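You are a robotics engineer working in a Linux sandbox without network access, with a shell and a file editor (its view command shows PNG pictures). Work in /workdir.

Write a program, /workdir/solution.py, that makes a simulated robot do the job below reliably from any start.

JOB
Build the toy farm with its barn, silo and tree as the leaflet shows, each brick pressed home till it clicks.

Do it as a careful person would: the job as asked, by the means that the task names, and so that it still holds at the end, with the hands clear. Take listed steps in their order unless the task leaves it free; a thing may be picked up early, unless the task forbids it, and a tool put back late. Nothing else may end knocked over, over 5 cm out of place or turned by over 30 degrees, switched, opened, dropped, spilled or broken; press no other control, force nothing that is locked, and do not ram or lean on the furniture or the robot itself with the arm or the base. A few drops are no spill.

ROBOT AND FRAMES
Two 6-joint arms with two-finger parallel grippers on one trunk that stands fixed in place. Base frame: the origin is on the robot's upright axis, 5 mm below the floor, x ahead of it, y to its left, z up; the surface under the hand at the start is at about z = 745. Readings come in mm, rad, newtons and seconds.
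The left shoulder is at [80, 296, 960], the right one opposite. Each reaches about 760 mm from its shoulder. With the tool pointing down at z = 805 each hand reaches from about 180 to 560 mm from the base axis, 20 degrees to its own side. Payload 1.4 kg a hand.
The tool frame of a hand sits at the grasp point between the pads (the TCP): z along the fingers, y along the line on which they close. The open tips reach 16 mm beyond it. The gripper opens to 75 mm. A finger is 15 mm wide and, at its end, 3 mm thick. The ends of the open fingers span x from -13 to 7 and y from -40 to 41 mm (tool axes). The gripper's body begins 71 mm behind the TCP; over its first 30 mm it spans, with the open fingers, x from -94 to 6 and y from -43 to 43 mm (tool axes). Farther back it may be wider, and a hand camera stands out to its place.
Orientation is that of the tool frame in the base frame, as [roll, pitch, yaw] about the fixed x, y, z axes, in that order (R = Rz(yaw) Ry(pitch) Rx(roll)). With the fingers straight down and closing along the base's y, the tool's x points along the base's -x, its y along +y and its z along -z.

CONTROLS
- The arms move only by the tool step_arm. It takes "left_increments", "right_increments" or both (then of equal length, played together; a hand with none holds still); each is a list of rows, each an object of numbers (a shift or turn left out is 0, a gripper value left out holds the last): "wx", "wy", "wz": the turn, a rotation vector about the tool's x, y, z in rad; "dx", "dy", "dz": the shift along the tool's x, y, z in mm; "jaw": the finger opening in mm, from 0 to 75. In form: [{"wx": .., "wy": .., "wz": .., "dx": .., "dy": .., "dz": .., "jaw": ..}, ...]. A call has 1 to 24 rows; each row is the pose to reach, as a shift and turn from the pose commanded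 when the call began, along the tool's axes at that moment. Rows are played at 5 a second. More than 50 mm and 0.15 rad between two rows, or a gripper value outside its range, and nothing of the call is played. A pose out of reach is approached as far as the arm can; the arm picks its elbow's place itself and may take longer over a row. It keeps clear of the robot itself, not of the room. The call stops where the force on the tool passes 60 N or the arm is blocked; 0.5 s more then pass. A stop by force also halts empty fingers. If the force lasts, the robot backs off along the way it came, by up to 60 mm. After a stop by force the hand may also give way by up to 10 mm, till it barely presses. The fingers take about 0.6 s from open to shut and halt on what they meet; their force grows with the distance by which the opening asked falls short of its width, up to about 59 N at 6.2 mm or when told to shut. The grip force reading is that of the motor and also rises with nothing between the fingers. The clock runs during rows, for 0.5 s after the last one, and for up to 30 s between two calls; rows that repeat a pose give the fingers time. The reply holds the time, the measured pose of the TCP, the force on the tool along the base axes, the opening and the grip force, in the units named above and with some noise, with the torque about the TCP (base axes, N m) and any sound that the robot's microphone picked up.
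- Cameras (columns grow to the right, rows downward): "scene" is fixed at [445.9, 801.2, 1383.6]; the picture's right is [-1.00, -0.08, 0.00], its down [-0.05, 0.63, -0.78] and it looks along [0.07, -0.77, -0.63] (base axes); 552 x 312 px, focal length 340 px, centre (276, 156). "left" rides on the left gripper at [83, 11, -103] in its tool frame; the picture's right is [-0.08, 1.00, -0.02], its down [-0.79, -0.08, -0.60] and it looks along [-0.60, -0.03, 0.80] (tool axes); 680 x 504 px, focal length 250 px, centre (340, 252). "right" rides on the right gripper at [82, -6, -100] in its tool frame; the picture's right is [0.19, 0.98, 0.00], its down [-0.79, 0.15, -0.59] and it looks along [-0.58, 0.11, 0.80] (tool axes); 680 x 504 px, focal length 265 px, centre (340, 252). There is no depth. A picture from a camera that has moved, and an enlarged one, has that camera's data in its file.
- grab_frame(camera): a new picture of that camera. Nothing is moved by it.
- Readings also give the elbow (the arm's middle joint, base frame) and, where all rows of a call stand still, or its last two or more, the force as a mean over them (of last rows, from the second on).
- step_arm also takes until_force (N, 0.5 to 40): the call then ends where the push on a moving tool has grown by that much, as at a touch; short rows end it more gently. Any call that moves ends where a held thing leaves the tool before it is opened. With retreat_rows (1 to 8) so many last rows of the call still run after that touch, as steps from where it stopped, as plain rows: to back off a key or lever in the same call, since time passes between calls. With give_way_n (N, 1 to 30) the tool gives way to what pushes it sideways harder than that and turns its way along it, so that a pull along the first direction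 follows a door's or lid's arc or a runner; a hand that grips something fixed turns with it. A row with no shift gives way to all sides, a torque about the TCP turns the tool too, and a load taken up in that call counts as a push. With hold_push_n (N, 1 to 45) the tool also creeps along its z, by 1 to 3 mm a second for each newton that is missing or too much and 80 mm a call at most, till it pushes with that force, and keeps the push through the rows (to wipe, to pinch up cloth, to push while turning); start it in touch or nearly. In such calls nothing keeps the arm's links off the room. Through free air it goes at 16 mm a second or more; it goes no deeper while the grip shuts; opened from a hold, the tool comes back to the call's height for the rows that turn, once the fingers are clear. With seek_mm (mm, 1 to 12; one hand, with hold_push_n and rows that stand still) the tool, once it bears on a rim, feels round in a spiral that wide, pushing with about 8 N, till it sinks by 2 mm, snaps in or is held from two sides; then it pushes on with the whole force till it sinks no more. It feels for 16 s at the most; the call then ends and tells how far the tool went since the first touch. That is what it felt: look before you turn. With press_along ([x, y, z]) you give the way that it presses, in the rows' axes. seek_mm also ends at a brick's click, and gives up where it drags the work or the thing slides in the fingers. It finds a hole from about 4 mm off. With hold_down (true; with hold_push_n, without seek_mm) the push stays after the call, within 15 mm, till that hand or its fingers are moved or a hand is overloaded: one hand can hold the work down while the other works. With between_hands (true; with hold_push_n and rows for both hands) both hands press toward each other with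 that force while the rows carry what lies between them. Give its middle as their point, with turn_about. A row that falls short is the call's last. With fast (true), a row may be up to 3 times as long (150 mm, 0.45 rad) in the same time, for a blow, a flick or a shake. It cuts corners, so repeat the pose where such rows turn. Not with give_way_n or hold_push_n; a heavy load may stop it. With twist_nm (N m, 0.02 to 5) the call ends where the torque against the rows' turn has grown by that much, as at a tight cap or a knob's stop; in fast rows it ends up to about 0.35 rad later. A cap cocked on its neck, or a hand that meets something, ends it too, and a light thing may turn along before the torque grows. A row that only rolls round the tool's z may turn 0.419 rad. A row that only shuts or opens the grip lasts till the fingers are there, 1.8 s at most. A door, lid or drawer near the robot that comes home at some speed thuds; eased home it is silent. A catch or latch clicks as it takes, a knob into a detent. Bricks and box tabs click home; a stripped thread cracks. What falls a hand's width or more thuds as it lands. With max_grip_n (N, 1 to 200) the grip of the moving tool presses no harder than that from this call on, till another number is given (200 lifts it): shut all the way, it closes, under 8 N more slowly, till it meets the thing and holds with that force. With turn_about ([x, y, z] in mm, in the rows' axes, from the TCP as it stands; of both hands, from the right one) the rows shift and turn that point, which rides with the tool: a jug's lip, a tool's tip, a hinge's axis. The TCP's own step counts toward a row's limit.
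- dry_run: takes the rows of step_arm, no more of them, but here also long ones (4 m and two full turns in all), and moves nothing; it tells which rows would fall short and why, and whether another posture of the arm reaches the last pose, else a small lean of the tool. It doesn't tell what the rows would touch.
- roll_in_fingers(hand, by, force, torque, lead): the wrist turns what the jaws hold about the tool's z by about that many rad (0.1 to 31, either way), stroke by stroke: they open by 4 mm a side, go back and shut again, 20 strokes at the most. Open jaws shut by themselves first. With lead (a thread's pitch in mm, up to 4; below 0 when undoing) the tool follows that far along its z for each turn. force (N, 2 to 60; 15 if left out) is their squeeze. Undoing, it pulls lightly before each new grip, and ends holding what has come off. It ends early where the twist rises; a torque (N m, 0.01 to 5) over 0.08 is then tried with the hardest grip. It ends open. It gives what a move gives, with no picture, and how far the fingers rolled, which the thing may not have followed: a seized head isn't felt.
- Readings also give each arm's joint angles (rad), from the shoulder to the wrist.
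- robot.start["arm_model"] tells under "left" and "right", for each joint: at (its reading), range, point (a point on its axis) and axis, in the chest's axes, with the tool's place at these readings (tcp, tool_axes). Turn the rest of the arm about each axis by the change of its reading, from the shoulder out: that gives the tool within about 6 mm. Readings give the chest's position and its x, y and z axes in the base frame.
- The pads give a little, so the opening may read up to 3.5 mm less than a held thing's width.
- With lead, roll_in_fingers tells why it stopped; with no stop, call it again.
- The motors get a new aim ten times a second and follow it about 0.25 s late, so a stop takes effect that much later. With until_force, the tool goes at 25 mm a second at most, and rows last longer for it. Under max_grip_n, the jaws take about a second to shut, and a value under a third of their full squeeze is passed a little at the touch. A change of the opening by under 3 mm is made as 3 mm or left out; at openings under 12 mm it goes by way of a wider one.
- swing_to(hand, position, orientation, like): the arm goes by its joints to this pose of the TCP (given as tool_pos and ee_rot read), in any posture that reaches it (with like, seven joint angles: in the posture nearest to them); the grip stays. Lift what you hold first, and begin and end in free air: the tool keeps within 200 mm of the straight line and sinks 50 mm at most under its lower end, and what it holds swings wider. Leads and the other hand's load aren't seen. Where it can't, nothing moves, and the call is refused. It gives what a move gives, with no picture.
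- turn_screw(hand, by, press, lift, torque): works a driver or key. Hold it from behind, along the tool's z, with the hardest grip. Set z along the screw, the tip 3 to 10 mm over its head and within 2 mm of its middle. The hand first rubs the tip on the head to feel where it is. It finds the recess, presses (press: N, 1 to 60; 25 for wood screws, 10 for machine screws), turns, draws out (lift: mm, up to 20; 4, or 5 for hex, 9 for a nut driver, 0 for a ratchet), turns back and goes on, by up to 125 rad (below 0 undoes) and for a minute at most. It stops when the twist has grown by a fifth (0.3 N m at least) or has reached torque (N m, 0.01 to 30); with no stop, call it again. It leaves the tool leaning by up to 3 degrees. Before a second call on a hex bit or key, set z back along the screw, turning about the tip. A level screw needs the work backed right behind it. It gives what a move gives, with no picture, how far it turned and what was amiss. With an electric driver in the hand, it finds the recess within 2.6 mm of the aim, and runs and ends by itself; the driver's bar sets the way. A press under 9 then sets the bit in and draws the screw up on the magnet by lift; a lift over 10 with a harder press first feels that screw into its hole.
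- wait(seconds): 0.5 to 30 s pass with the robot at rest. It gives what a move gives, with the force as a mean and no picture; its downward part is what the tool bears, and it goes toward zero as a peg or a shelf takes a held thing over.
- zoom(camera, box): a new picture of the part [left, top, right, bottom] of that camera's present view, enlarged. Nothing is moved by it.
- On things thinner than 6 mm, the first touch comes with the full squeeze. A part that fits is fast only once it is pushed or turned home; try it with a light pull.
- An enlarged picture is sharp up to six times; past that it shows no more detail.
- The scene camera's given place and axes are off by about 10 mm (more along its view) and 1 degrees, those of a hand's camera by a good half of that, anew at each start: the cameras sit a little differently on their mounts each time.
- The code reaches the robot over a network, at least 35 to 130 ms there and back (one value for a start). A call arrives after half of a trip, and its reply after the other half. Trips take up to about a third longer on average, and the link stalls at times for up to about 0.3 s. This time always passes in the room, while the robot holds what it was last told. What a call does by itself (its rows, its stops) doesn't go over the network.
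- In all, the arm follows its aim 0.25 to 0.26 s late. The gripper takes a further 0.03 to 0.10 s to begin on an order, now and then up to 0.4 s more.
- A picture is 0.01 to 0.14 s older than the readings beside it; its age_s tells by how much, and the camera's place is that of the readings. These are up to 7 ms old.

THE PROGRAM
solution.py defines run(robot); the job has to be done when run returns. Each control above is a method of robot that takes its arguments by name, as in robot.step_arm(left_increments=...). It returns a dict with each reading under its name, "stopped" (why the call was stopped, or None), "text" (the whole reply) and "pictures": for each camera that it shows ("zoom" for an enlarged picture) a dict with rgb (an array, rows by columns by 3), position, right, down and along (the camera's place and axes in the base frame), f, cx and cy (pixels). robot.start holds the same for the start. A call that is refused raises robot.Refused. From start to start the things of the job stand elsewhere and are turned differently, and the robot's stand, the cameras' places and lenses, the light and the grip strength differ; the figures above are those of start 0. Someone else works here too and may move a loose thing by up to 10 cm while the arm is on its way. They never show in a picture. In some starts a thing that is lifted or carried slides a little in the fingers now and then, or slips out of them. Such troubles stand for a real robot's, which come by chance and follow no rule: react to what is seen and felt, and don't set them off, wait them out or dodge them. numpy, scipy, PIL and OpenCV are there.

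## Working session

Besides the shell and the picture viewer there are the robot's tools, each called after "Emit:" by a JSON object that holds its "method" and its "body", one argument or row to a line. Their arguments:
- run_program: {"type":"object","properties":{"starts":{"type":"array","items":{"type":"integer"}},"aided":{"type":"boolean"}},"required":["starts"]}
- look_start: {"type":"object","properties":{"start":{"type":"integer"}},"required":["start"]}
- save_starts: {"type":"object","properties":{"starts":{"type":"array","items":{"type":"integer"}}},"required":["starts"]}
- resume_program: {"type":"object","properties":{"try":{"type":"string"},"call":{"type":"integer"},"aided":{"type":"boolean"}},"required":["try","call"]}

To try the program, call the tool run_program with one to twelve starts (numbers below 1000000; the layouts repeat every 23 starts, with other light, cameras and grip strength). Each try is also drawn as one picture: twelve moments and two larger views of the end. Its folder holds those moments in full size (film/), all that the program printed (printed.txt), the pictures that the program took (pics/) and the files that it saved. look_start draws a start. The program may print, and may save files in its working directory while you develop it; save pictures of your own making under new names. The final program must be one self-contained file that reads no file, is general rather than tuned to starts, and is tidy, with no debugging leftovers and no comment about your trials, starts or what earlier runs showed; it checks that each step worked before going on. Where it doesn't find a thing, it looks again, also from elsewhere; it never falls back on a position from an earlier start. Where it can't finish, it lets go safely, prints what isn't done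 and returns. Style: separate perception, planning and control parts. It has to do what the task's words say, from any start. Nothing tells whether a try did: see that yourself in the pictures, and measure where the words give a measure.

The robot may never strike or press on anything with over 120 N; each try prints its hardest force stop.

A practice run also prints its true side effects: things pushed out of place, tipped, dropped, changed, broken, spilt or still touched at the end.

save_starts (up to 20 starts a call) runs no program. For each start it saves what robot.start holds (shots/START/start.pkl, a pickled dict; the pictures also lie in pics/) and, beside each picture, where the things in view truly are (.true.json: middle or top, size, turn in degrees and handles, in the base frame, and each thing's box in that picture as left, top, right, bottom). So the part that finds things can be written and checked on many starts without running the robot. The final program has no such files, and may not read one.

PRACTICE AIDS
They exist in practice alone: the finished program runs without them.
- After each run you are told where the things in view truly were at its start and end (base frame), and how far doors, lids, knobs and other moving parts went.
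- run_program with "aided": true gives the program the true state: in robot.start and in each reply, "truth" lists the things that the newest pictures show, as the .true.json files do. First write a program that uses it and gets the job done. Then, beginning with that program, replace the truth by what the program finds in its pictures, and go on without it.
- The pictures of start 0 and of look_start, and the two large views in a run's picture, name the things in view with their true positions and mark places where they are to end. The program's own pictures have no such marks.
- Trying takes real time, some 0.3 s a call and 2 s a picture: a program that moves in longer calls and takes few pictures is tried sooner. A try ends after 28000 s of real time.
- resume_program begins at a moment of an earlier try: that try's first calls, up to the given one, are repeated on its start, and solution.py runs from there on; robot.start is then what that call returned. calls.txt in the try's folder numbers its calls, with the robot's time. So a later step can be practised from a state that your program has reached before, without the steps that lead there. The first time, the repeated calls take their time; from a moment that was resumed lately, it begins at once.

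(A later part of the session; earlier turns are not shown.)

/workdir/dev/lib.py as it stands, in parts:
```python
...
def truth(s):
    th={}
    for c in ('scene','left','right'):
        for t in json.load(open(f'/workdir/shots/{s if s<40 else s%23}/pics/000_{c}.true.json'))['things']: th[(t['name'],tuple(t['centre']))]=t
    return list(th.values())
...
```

```bash
cd /workdir && cat src/60_planning.py; cat dev/tail.py dev/build.py dev/ed.py dev/t9.py
```

```text
# ======================================================================================
# Planning
# ======================================================================================

LEAST_SPARE = 8.0
SHELF_FRONT = 150.0
GRASP_TILTS = np.array([8, 0, 16, -10, 24, 32, 39]) * DEG
STEEPEST_PRESS = 25 * DEG
HOVER = 42.0
SEAT_HOVER = 30.0
FINGER_ROOM = 18.0
RELEASE_ROOM = 8.0
EASY_REACH = 490.0
DRAG_HOVER = 25.0
STUD_GRIP = 3 * PITCH + 2 * STUD_RADIUS


@dataclass(eq=False)
class Grasp:
    """The grip frame in a piece's frame, and the piece's width between the fingers."""
    grip: np.ndarray
    width: float
    tilt: float
    cost: float

    def opening(self, room):
        return min(self.width + room, FULLY_OPEN)

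    @property
    def hover(self):
        """From how high above the grasp the camera sees the piece steeply enough."""
        return HOVER + max(0.0, self.tilt / DEG - 20) * 1.5


def grasps_of(shape):
    """All the ways to take an upright piece by two of its sides."""
    grasps = []
    turn = {"round": 15, "slope": 180}.get(shape.form, 90)
    depths = [(11.0, 0.0), (8.0, 1.0)] if shape.height > PLATE_HEIGHT else [(4.6, 0.0)]
    for heading, tilt, (depth, cost) in itertools.product(np.arange(0, 360, turn) * DEG, GRASP_TILTS, depths):
        width = 2 * shape.half[int(abs(np.cos(heading)) > 0.7)]
        if width > FULLY_OPEN - 10 or (shape is ROUND and cost):
            continue
        along = (depth / 2) * np.tan(tilt) * (tilt > 0) - depth / 6
        tip = direction(heading) * along + UP * (shape.height - depth + FINGER_FRONT * abs(np.sin(tilt)))
        tip[0] -= 2.0 * (shape is SLOPE)
        cost += ((tilt - GRASP_TILTS[0]) / (14 * DEG)) ** 2 + 1.5 * (width > 50)
        grasps.append(Grasp(hand_pose(tip, heading, tilt), width, tilt, cost))
    return grasps


GRASPS = {shape: grasps_of(shape) for shape in set(SHAPES.values())}


def reach_cost(arm, grips, table, lift=0.0):
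    """How awkward grip frames are for an arm, also when lifted; infinite where it can't or shouldn't go."""
    cost = 0.0
    for frames in (grips, raised(grips, lift))[:1 + bool(np.any(lift))]:
        angles, spare = arm.calibration.angles(frames)
        shelf = (frames @ arm.mount)[..., 0, 3] < SHELF_FRONT
        cost = np.maximum(cost, np.where((spare < LEAST_SPARE) | shelf, np.inf, (20 / spare.clip(1)) ** 2))
    return cost + 0.15 * angles[..., 5] ** 2


def hand_clearance(scene, arm, grips, opening, load=None, ignore=()):
    """The room that the hand, with the outline of its load, has in the tightest of some grip frames."""
    points = hand_points(opening, arm.mount)
    points = points if load is None else np.vstack([points, load])
    margins = np.tile(0.7 + 0.04 * norm(points[:, [0, 2]]), len(grips))
    points = np.vstack([apply(grip, points) for grip in grips])
    if (points[:, 2] - 2 * margins).min() < scene.table - 5:
        return -1.0
    return scene.clearance(points, margins, ignore)


def crowding_cost(scene, arm, grip, openings, ignore=()):
    """How tight it is for the hand to come straight down to a grip frame; infinite if it would touch."""
    grips = [raised(grip, height) for height in (0, 6, 14, 28)]
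    room = min(hand_clearance(scene, arm, grips, opening, ignore=ignore) for opening in openings)
    return 4 / (room + 1) if room > 0 else np.inf


def route(scene, arm, goal, opening, load=None):
    """Joint angles that take the hand to a grip frame: up, across no higher than needed, and down."""
    start, end = arm.angles, arm.calibration.angles(goal)[0]
    count = int(max(np.abs(end - start).max() / 0.1, norm(goal[:3, 3] - arm.grip[:3, 3]) / 32)) + 2
    shares = np.linspace(0, 1, count + 1)
    shares = 0.6 * shares + 0.2 * (1 - np.cos(np.pi * shares))
    across = arm.calibration.grip(start + shares[:, None] * (end - start))
    heights = across[[0, -1], 2, 3]
    for level in heights.max() + np.array([0, 12, 25, 45, 70, 100, 140]):
        across[:, 2, 3] = level
        up, down = (np.linspace(0, height - level, int(np.ceil((level - height) / 25)) + 1) for height in heights)
        grips = [raised(across[0], z) for z in up[-2::-1]] + list(across[1:]) + [raised(across[-1], z) for z in down[1:]]
        path = arm.calibration.angles(np.array(grips))[0]
        ends = arm.calibration.angles(across)[0]
        swept = arm.calibration.grip(np.linspace(ends[:-1], ends[1:], 3, endpoint=False).reshape(-1, 6))
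        if hand_clearance(scene, arm, swept, opening, load) > min(9, norm(goal[:2, 3] - arm.grip[:2, 3]) / 10):
            break
    return path


def vantage(scene, arm, point, height, turn=0.0, tilt=10 * DEG):
    """A grip frame from which the camera sees a point clear of the fingers, as like the one asked for as can be."""
    away = point - arm.linkage.foot
    options = sorted(itertools.product(np.arange(-90, 91, 15) * DEG, np.arange(-20, 46, 5) * DEG),
                     key=lambda option: abs(option[0] - turn) + 2 * abs(option[1] - tilt))
    for turn, tilt in options:
        heading = np.arctan2(away[1], away[0]) + turn
        grip = hand_pose(point + height * (UP - direction(heading) * np.tan(tilt + 16 * DEG)), heading, tilt)
        grip = grip @ pose(None, -arm.mount[:3, 3])
        if np.isfinite(reach_cost(arm, grip, scene.table)) and hand_clearance(scene, arm, [grip], FULLY_OPEN) > 10:
            return grip
    return None


def seats_of(step):
    """A step's seat, in each turn that leaves the piece looking the same."""
    return [step.seat @ flat_pose(0, 0, 0, yaw) for yaw in np.arange(0, 6.2, step.shape.period)]


def seatings(scene, arms, step):
    """For each arm and grasp that can press the step's piece home: the cost, and the seat in the plate's frame."""
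    best = {}
    for arm, seat in itertools.product(arms, seats_of(step)):
        for grasp in GRASPS[step.shape]:
            grip = scene.base @ seat @ grasp.grip
            cost = 2 * reach_cost(arm, grip, scene.table, SEAT_HOVER) + grasp.cost
            if grasp.tilt < STEEPEST_PRESS and cost < best.get((arm, grasp), [np.inf])[0]:
                cost += crowding_cost(scene, arm, grip, (grasp.width, grasp.opening(RELEASE_ROOM)))
                if cost < best.get((arm, grasp), [np.inf])[0]:
                    best[arm, grasp] = cost, seat
    return best


def takings(scene, arms, piece):
    """The cost of each arm and grasp that can take a piece where it lies."""
    costs = {}
    grasps = GRASPS[piece.shape]
    grips = piece.place @ np.array([grasp.grip for grasp in grasps])
    for arm in arms:
        reaches = reach_cost(arm, grips, scene.table, np.array([[grasp.hover] for grasp in grasps]))
        for grasp, grip, cost in zip(grasps, grips, reaches):
            if np.isfinite(cost):
                cost += crowding_cost(scene, arm, grip, [grasp.opening(FINGER_ROOM)], [piece])
            if np.isfinite(cost):
                costs[arm, grasp] = cost
    return costs


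def plan_fetch(scene, arms, step, pieces):
    """The best way to take one of the pieces straight to its seat: piece, arm, grasp and seat, or None."""
    seats, plans = seatings(scene, arms, step), []
    for piece in pieces:
        for (arm, grasp), cost in takings(scene, arms, piece).items():
            if (arm, grasp) in seats:
                seat_cost, seat = seats[arm, grasp]
                plans.append((cost + seat_cost + norm(piece.middle - scene.base[:3, 3]) / 300, (piece, arm, grasp, seat)))
    return min(plans, key=lambda plan: plan[0])[1] if plans else None


def inside_by(outline, points):
    """How far points lie inside the hull of an outline, seen from above; below 0 they are outside."""
    sides = ConvexHull(outline[:, :2]).equations
    return -(points[..., :2] @ sides[:, :2].T + sides[:, 2]).max(-1)


def free_spots(scene, piece, keep_clear):
    """Places on the table where a piece can be put down, and the room around each."""
    low, high = scene.ground.min(0), scene.ground.max(0)
    spots = np.mgrid[low[0]:high[0]:18, low[1]:high[1]:18].reshape(2, -1).T
    room = -inside_by(keep_clear, spots) - 8
    for other in scene.pieces:
        if other is not piece:
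            room = np.minimum(room, norm(spots - other.middle[:2]) - other.shape.radius)
    room -= piece.shape.radius
    usable = (room > 8) & (inside_by(scene.ground, spots) > piece.shape.radius)
    return spots[usable], room[usable]


def plan_ferry(scene, arms, piece, onward, keep_clear):
    """A way to put a piece down where one of the onward grasps can take it: arm, grasp and place, or None.

    Failing that, the place is one that is easy to reach and near the middle between the arms.
    """
    takes = {key: cost + key[1].cost for key, cost in takings(scene, arms, piece).items()}
    spots, room = free_spots(scene, piece, keep_clear)
    if not takes or not len(spots):
        return None
    yaws = np.arange(0, 2 * np.pi, np.pi / 6)
    places = np.array([pose(rotation(UP * yaw), np.c_[spots, np.full(len(spots), scene.table)]) for yaw in yaws])

    def costs_at_places(options):
        chosen = varied(options)
        return chosen, np.array([options[arm, grasp] + reach_cost(arm, raised(places @ grasp.grip, grasp.hover), scene.table)
                                 for arm, grasp in chosen])

    choices, put = costs_at_places(takes)
    between = np.mean([arm.linkage.foot[:2] for arm in arms], 0) + [330, 0]
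    detour = 30 + norm(spots - between) / 20 + 100 * (norm(spots - piece.middle[:2]) < 40)
    again = np.minimum(costs_at_places(onward)[1].min(0), detour) if onward else 0
    total = put + again + 40 / room + norm(spots - piece.middle[:2]) / 200
    for index in np.argsort(total, axis=None)[:1500]:
        choice, *where = np.unravel_index(index, total.shape)
        (arm, grasp), place = choices[choice], places[tuple(where)]
        if np.isfinite(total.flat[index] + crowding_cost(scene, arm, place @ grasp.grip, [grasp.opening(FINGER_ROOM)], [piece])):
            SHOW('  ferry cost', total.flat[index])  #DBG
            return arm, grasp, place
    return None


def varied(options, most=24):
    """The cheapest options and an even choice of the others."""
    ranked = sorted(options, key=options.get)
    return ranked[:most // 2] + ranked[most // 2::max(1, len(ranked) * 2 // most)]


def plan_drag(scene, arms, piece):
    """A way to draw a piece nearer under the shut fingers: the arm and its first and last grip frame, or None."""
    plans = []
    for arm in arms:
        away = (piece.middle - arm.linkage.foot) * [1, 1, 0]
        bearing = np.arctan2(away[1], away[0])
        tip = apply(piece.place, UP * piece.shape.top - [6 * (piece.shape is SLOPE), 0, 0]) + 4 * unit(away)
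        wanted = np.clip(norm(away) - EASY_REACH, 40, 200)
        for tilt, roll in itertools.product(np.arange(20, 66, 5) * DEG, np.array([-100, -70, 70, 100]) * DEG):
            first = hand_pose(tip + 2 * UP, bearing, tilt) @ flat_pose(0, 0, 0, roll)
            cost = reach_cost(arm, first, scene.table, DRAG_HOVER) + 3 * tilt
            if np.isfinite(cost):
                plans += [(cost + abs(swerve) * 3 + (1 - share) * 8, arm, first, direction(bearing + swerve) * -wanted * share)
                          for swerve in np.arange(-60, 61, 15) * DEG for share in (1, 0.7, 0.4)]
    for _, arm, first, shift in sorted(plans, key=lambda plan: plan[0]):
        shifts = np.linspace(0, shift, int(norm(shift) / 10) + 2)
        trail = (apply(piece.place, piece.shape.skin) + shifts[2:, None]).reshape(-1, 3)
        if inside_by(scene.ground, piece.middle + shift) > 0 and scene.clearance(trail, np.full(len(trail), 6), [piece]) > 0:
            if hand_clearance(scene, arm, shifted(first, shifts), 0, ignore=[piece]) > 0:
                return arm, first, shifted(first, shift)
    return None


def plan_base_grip(scene, arms, shift):
    """An arm and a grip frame, in the plate's frame, that hold the bare plate by its studs all through a shift."""
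    plans = []
    for arm, heading, tilt in itertools.product(arms, np.arange(4) * np.pi / 2, GRASP_TILTS):
        for ahead, aside in itertools.product((-2.5, -1.5, -0.5, 0.5, 1.5), (-2, -1, 0, 1, 2)):
            point = (direction(heading) * ahead + direction(heading + np.pi / 2) * aside) * PITCH
            grip = hand_pose(point + UP * (BASE.height + FINGER_FRONT * abs(np.sin(tilt))), heading, tilt)
            ends = shifted(scene.base @ grip, np.array([0 * shift, shift]))
            plans.append((reach_cost(arm, ends, scene.table, HOVER).max() + norm(point) / 20 + 3 * abs(tilt), arm, grip))
    for cost, arm, grip in sorted(plans, key=lambda plan: plan[0]):
        grips = shifted(scene.base @ grip, np.linspace(0, shift, 12))
        if np.isfinite(cost) and hand_clearance(scene, arm, grips, STUD_GRIP + 4, ignore=[BASE]) > 0:
            return arm, grip
    return None


def plan_base_shift(scene, arms):
    """The shift of the base plate, as small as will do, after which the arms reach every seat with ease."""
    shifts = np.mgrid[-240:241:12, -240:241:12, :1].reshape(3, -1).T
    corners = apply(scene.base, BASE.corners)
    shifts = shifts[inside_by(scene.ground, corners + shifts[:, None]).min(1) > -5]
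    bases = shifted(scene.base, shifts)[:, None]
    cost = norm(shifts) / 120 + 1.0 * (norm(shifts) > 0)
    worst = np.zeros(len(shifts))
    for step in scene.to_build:
        grips = np.array([seat @ grasp.grip for seat in seats_of(step)[:1] for grasp in GRASPS[step.shape]
                          if grasp.cost < 0.5 and abs(grasp.grip[1, 1]) > (0.8 if step.shape is ROUND else 0.99)])
        easiest = np.min([reach_cost(arm, raised(bases @ grips, SEAT_HOVER), scene.table).min(1) for arm in arms], 0)
        worst = np.maximum(worst, easiest.clip(0, 50))
    cost += 2 * worst
    for index in np.argsort(cost)[:200]:
        cost[index] += 0.5 * len(pieces_in_way(scene, shifts[index])) - 100
    SHOW('base shift', shifts[cost.argmin()], 'worst', worst[cost.argmin()], 'unmoved', worst[norm(shifts) == 0])  #DBG
    return shifts[cost.argmin()]


def swept_by_base(scene, shift):
    corners = apply(scene.base, BASE.corners)
    return np.vstack([corners, corners + shift])


def pieces_in_way(scene, shift):
    if not norm(shift):
        return []
    swept = swept_by_base(scene, shift)
    return [piece for piece in scene.pieces if inside_by(swept, apply(piece.place, piece.shape.skin)).max() > -12]


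def away_from_neighbours(scene, step):
    """A level unit vector in the plate's frame that leads away from pieces right beside the seat, or zero."""
    beside = [step.seat[:3, 3] - other.seat[:3, 3] for other in scene.built]
    return unit(sum((gap * [1, 0, 0] for gap in beside if abs(gap[2]) < 1 and norm(gap) < 2.2 * PITCH), np.zeros(3)))




# ---- development wrapper ----
import pickle as _pickle, traceback as _tb, time as _time
_LOG = []
_STATE = dict(call=0, clock=0.0)
_TRACE = open('trace.txt', 'w')
np.set_printoptions(suppress=True, linewidth=220, precision=1)
def DBG(tag, **data):
    if 'pic' in data:
        data['pic'] = {k: v for k, v in data['pic'].items() if k != 'rgb'}
    _LOG.append(dict(tag=tag, call=_STATE['call'], clock=_STATE['clock'], **data))
def SHOW(*a):
    a = [round(float(x), 2) if isinstance(x, (float, np.floating)) else x for x in a]
    print(f"[{_STATE['call']} {_STATE['clock']:.0f}s]", *a, file=_TRACE, flush=True)
def TW(T):
    t = pose_twist(T) if np.ndim(T) == 2 else np.array(T)
    return np.r_[t[:3], t[3:] / DEG]
def _shared():
    d = {f'shape{k}': v for k, v in dict(SHAPES, base=BASE).items()}
    d.update({f'step{i}': v for i, v in enumerate(DESIGN)})
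    d.update({f'grasp{k}{i}': g for k, v in SHAPES.items() for i, g in enumerate(GRASPS[v])})
    d.update({f'class{k}': v for k, v in globals().items() if isinstance(v, type) and v.__module__ == Arm.__module__})
    return d
class _Pick(_pickle.Pickler):
    def persistent_id(s, o): return 'robot' if isinstance(o, _Proxy) else s.ids.get(id(o))
class _Unpick(_pickle.Unpickler):
    def persistent_load(s, k): return s.things[k]
def CHECK(builder, **more):
    with open(f"state_{_STATE['call']}.pkl", 'wb') as f:
        p = _Pick(f); p.ids = {id(v): k for k, v in _shared().items()}; p.dump(dict(builder=builder, call=_STATE['call'], **more))
def RESUME(robot):
    import io, base64, zlib
    u = _Unpick(io.BytesIO(zlib.decompress(base64.b64decode(_SAVED)))); u.things = dict(_shared(), robot=robot)
    d = u.load(); _STATE['call'] = d['call']
    return d
class _Proxy:
    def __init__(s, r): s._r = r; s.start = r.start; s.Refused = r.Refused
    def __getattr__(s, name):
        def call(**kw):
            r = getattr(s._r, name)(**kw)
            _STATE['call'] += 1; _STATE['clock'] = r.get('clock', _STATE['clock'])
            if r.get('truth'): _STATE['truth'] = r['truth']
            extra = [l for l in r['text'].split('\n') if not l.startswith(('left_', 'right_', 'clock', 'chest', 'left joints', 'right joints'))]
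            if extra and not r.get('pictures'): SHOW('  TEXT', name, extra)
            return r
        return call
_run = run
def run(robot):
    t = _time.time()
    try: _run(_Proxy(robot))
    except Exception:
        SHOW(_tb.format_exc()); print('CRASH', _tb.format_exc()[-300:])
    finally:
        SHOW('real', _time.time() - t, 'cpu', _time.process_time())
        _pickle.dump(_LOG, open('log.pkl', 'wb'))
"""build.py [final | exp/file.py | runs/x/state_N.pkl ...]: concatenates src/ into solution.py"""
import glob,sys,base64,zlib
src=''.join(open(f).read() for f in sorted(glob.glob('/workdir/src/*.py')))
if sys.argv[1:]==['final']:
    src=''.join(l for l in src.splitlines(True) if not l.rstrip().endswith('#DBG')).rstrip()+'\n'
else:
    for f in sys.argv[1:]: src+=('_SAVED=%r\n'%base64.b64encode(zlib.compress(open(f,'rb').read()))) if f.endswith('.pkl') else open(f).read()
    src+=open('/workdir/dev/tail.py').read()
compile(src,'solution.py','exec'); open('/workdir/solution.py','w').write(src); print(len(src.splitlines()),'lines')
def sub(f,a,b,n=1):
    f='/workdir/'+f; s=open(f).read(); assert a in s,(f,a); open(f,'w').write(s.replace(a,b) if n==0 else s.replace(a,b,n))
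def between(f,a,b,new):
    f='/workdir/'+f; s=open(f).read(); i=s.index(a); j=s.index(b,i) if b else len(s); open(f,'w').write(s[:i]+new+s[j:])
exec(open('dev/lib.py').read())
np.set_printoptions(precision=0)
def SHOW(*a): pass
def kind_of(n): return 'red brick' if 'red' in n else 'yellow brick' if 'yellow' in n else 'grey slope' if 'slope' in n else 'white tile' if 'tile' in n else 'white plate' if 'six' in n else n.split()[0]+' round'
class A:
    def __init__(s,st,side):
        s.side=side; s.linkage=Linkage(st,side); s.calibration=Calibration(s.linkage); s.angles=np.array(st[side+'_joint angles'])[JOINTS]; s.mount=inverse(s.linkage.forward(s.angles))@camT(st['pictures'][side])
    grip=property(lambda s:s.calibration.grip(s.angles))
def world(s):
    st=pickle.load(open(f'shots/{s}/start.pkl','rb')); arms=[A(st,x) for x in('left','right')]; sc=Scene([a.calibration for a in arms])
    for t in truth(s):
        z=t['foot_top_z'][0]
        if 'base' in t['name']: sc.base=flat_pose(*t['centre'][:2],z,t['yaw']*DEG); sc.surveyor.plate[2]=z
        else: k=kind_of(t['name']); sc.pieces.append(Piece(k,flat_pose(*t['centre'][:2],z,(t['yaw']+90*(k in('red brick','white tile')))*DEG),[0]))
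    sc.mark_ground(); return sc,arms
if __name__=='__main__':
  for s in map(int,sys.argv[1:]):
    sc,arms=world(s); t0=time.time(); sh=plan_base_shift(sc,arms); way=pieces_in_way(sc,sh); print(s,'shift',sh,len(way),round(time.time()-t0,1),end=' | ')
    for p in way:
        r=plan_ferry(sc,arms,p,{},swept_by_base(sc,sh))
        if r: p.place=r[2]
        else: print('STUCK',end=' ')
    sc.base=shifted(sc.base,sh)
    for step in DESIGN:
        ps=[p for p in sc.pieces if p.kind==step.kind]; out=''
        for i in range(4):
            if not ps: out='-' if seatings(sc,arms,step) else 'NOSEAT'; break
            r=plan_fetch(sc,arms,step,ps)
            if r: out+=r[1].side[0].upper()+str(round(r[2].tilt/DEG)); sc.pieces.remove(r[0]); break
            for p in sorted(ps,key=lambda p:norm(p.middle-sc.base[:3,3])):
                r=plan_ferry(sc,arms,p,{k:v[0] for k,v in seatings(sc,arms,step).items()},swept_by_base(sc,0))
                if r: p.place=r[2]; out+=r[0].side[0]+str(round(r[1].tilt/DEG)); break
            else: out+=f'DRAG{min(norm((p.middle-a.linkage.foot)[:2]) for a in arms):.0f}'; sc.pieces.remove(p); break
        print(out,end=' ',flush=True); sc.add_built(step)
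    print('|',round(time.time()-t0))
```

```bash
cd /workdir && cp -r src src_bak_015 && cat dev/lib.py dev/v1.py dev/v2.py exp/n.py; ls runs/015_start19 | head -30; grep -n "TEXT" runs/015_start*/trace.txt | sed 's/.*TEXT//' | sed 's/[0-9.]\+/N/g' | sort | uniq -c | sort -rn | head; python - <<'E'
exec(open('dev/lib.py').read())
print([round(t['yaw']) for s in range(40) for t in truth(s) if 'base' in t['name']])
E
```

```text
import glob,pickle,json,time,sys,os
_src=''.join(open(f).read() for f in sorted(glob.glob('/workdir/src/*.py')))
open('/tmp/all_src.py','w').write(_src)
def DBG(*a,**k): pass
def SHOW(*a,**k): pass
exec(compile(_src,'/tmp/all_src.py','exec'))
np.set_printoptions(suppress=True,linewidth=200,precision=2)
def camT(p): return pose(Rotation.from_matrix(np.stack([p['right'],p['down'],p['along']],1)).as_matrix(),p['position'])
def draw(im,view,edges,place,col=(0,255,0),s=1):
    e,px,n=view.trace(edges,place)
    for q in px: cv2.circle(im,tuple(np.round(((q+.5)*s-.5)*16).astype(int)),14 if s>1 else 9,col,-1,cv2.LINE_AA,4)
def grid(ims,cols):
    ims=list(ims)
    while len(ims)%cols: ims.append(ims[0]*0)
    return np.vstack([np.hstack(ims[i:i+cols]) for i in range(0,len(ims),cols)])
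def truth(s):
    th={}
    for c in ('scene','left','right'):
        for t in json.load(open(f'/workdir/shots/{s if s<40 else s%23}/pics/000_{c}.true.json'))['things']: th[(t['name'],tuple(t['centre']))]=t
    return list(th.values())
def load(run):
    d=glob.glob(f'/workdir/runs/{run}')[-1]; L=pickle.load(open(d+'/log.pkl','rb'))
    F=sorted(glob.glob(d+'/pics/*zoom*.png'),key=lambda f:int(f.split('/')[-1].split('_')[0])); P=[e for e in L if e['tag']=='pic']
    if len(F)-len(P) not in (0,1): print('picture count differs',len(F),len(P))
    for e,f in zip(P[::-1],F[::-1]): e['file']=f
    return L
def mkview(e,camera=None,grip=None):
    p=dict(e['pic'],rgb=cv2.imread(e['file'])[...,::-1]); v=View(p,e['camera']); v.cover_hand(e['grip'],e['opening']); v.bgr=cv2.imread(e['file'])
    if camera is not None: v.camera=camera
    return v
def TW(T):
    t = pose_twist(T) if np.ndim(T) == 2 else np.array(T)
    return np.r_[t[:3], t[3:] / DEG]
from lib import *
L=load(sys.argv[1]); calls=[int(c) for c in sys.argv[2:]]
ims=[]; S=float(os.environ.get("S",1)); BOTH=int(os.environ.get("B",0))
for i,e in enumerate(L):
    if e['tag']=='pic' and e['call'] in calls:
        v=mkview(e); im=cv2.resize(v.bgr,None,fx=S,fy=S,interpolation=cv2.INTER_CUBIC)
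        ims+=[im.copy()]*BOTH
        for f in L[i+1:]:
            if f['tag']=='pic': break
            if f['tag']=='fit':
                m=MODELS[SHAPES[f['kind']]]; draw(im,v,edges_from(v,m,f['place']),f['place'],(0,255,0),S)
            if f['tag']=='base':
                m=Model([(BASE,pose())]+[(s.shape,s.seat) for s in DESIGN[:f['built']]]); draw(im,v,edges_from(v,m,f['place']),f['place'],(0,0,255),S)
        ims.append(im)
cv2.imwrite('/workdir/view/a.png',grid(ims,2))
from lib import *
L=load(sys.argv[1]); a,b=int(sys.argv[2]),int(sys.argv[3]); S=float(os.environ.get('S',.4))
ims=[]
for e in L:
    if e['tag']=='pic' and a<=e['call']<=b:
        im=cv2.resize(cv2.imread(e['file']),(int(680*S),int(504*S)),interpolation=cv2.INTER_AREA); cv2.putText(im,str(e['call']),(3,14),0,.5,(0,255,255),1); ims.append(im)
cv2.imwrite('/workdir/view/a.png',grid(ims,min(len(ims),int(2.45/S))))
NSTEPS=20
calls.txt
film
film.png
log.pkl
pics
printed.txt
solution.py
state_111.pkl
state_114.pkl
state_159.pkl
state_235.pkl
state_239.pkl
state_241.pkl
state_273.pkl
state_344.pkl
state_378.pkl
state_87.pkl
trace.txt
     27  step_arm ['heard: click']
[-92, -65, -93, -3, -109, -157, -79, -80, -61, -160, -173, 20, 18, -5, -159, 174, -102, -72, 17, -94, 9, 124, -11, -92, -65, -93, -3, -109, -157, -79, -80, -61, -160, -173, 20, 18, -5, -159, 174, -102]
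```

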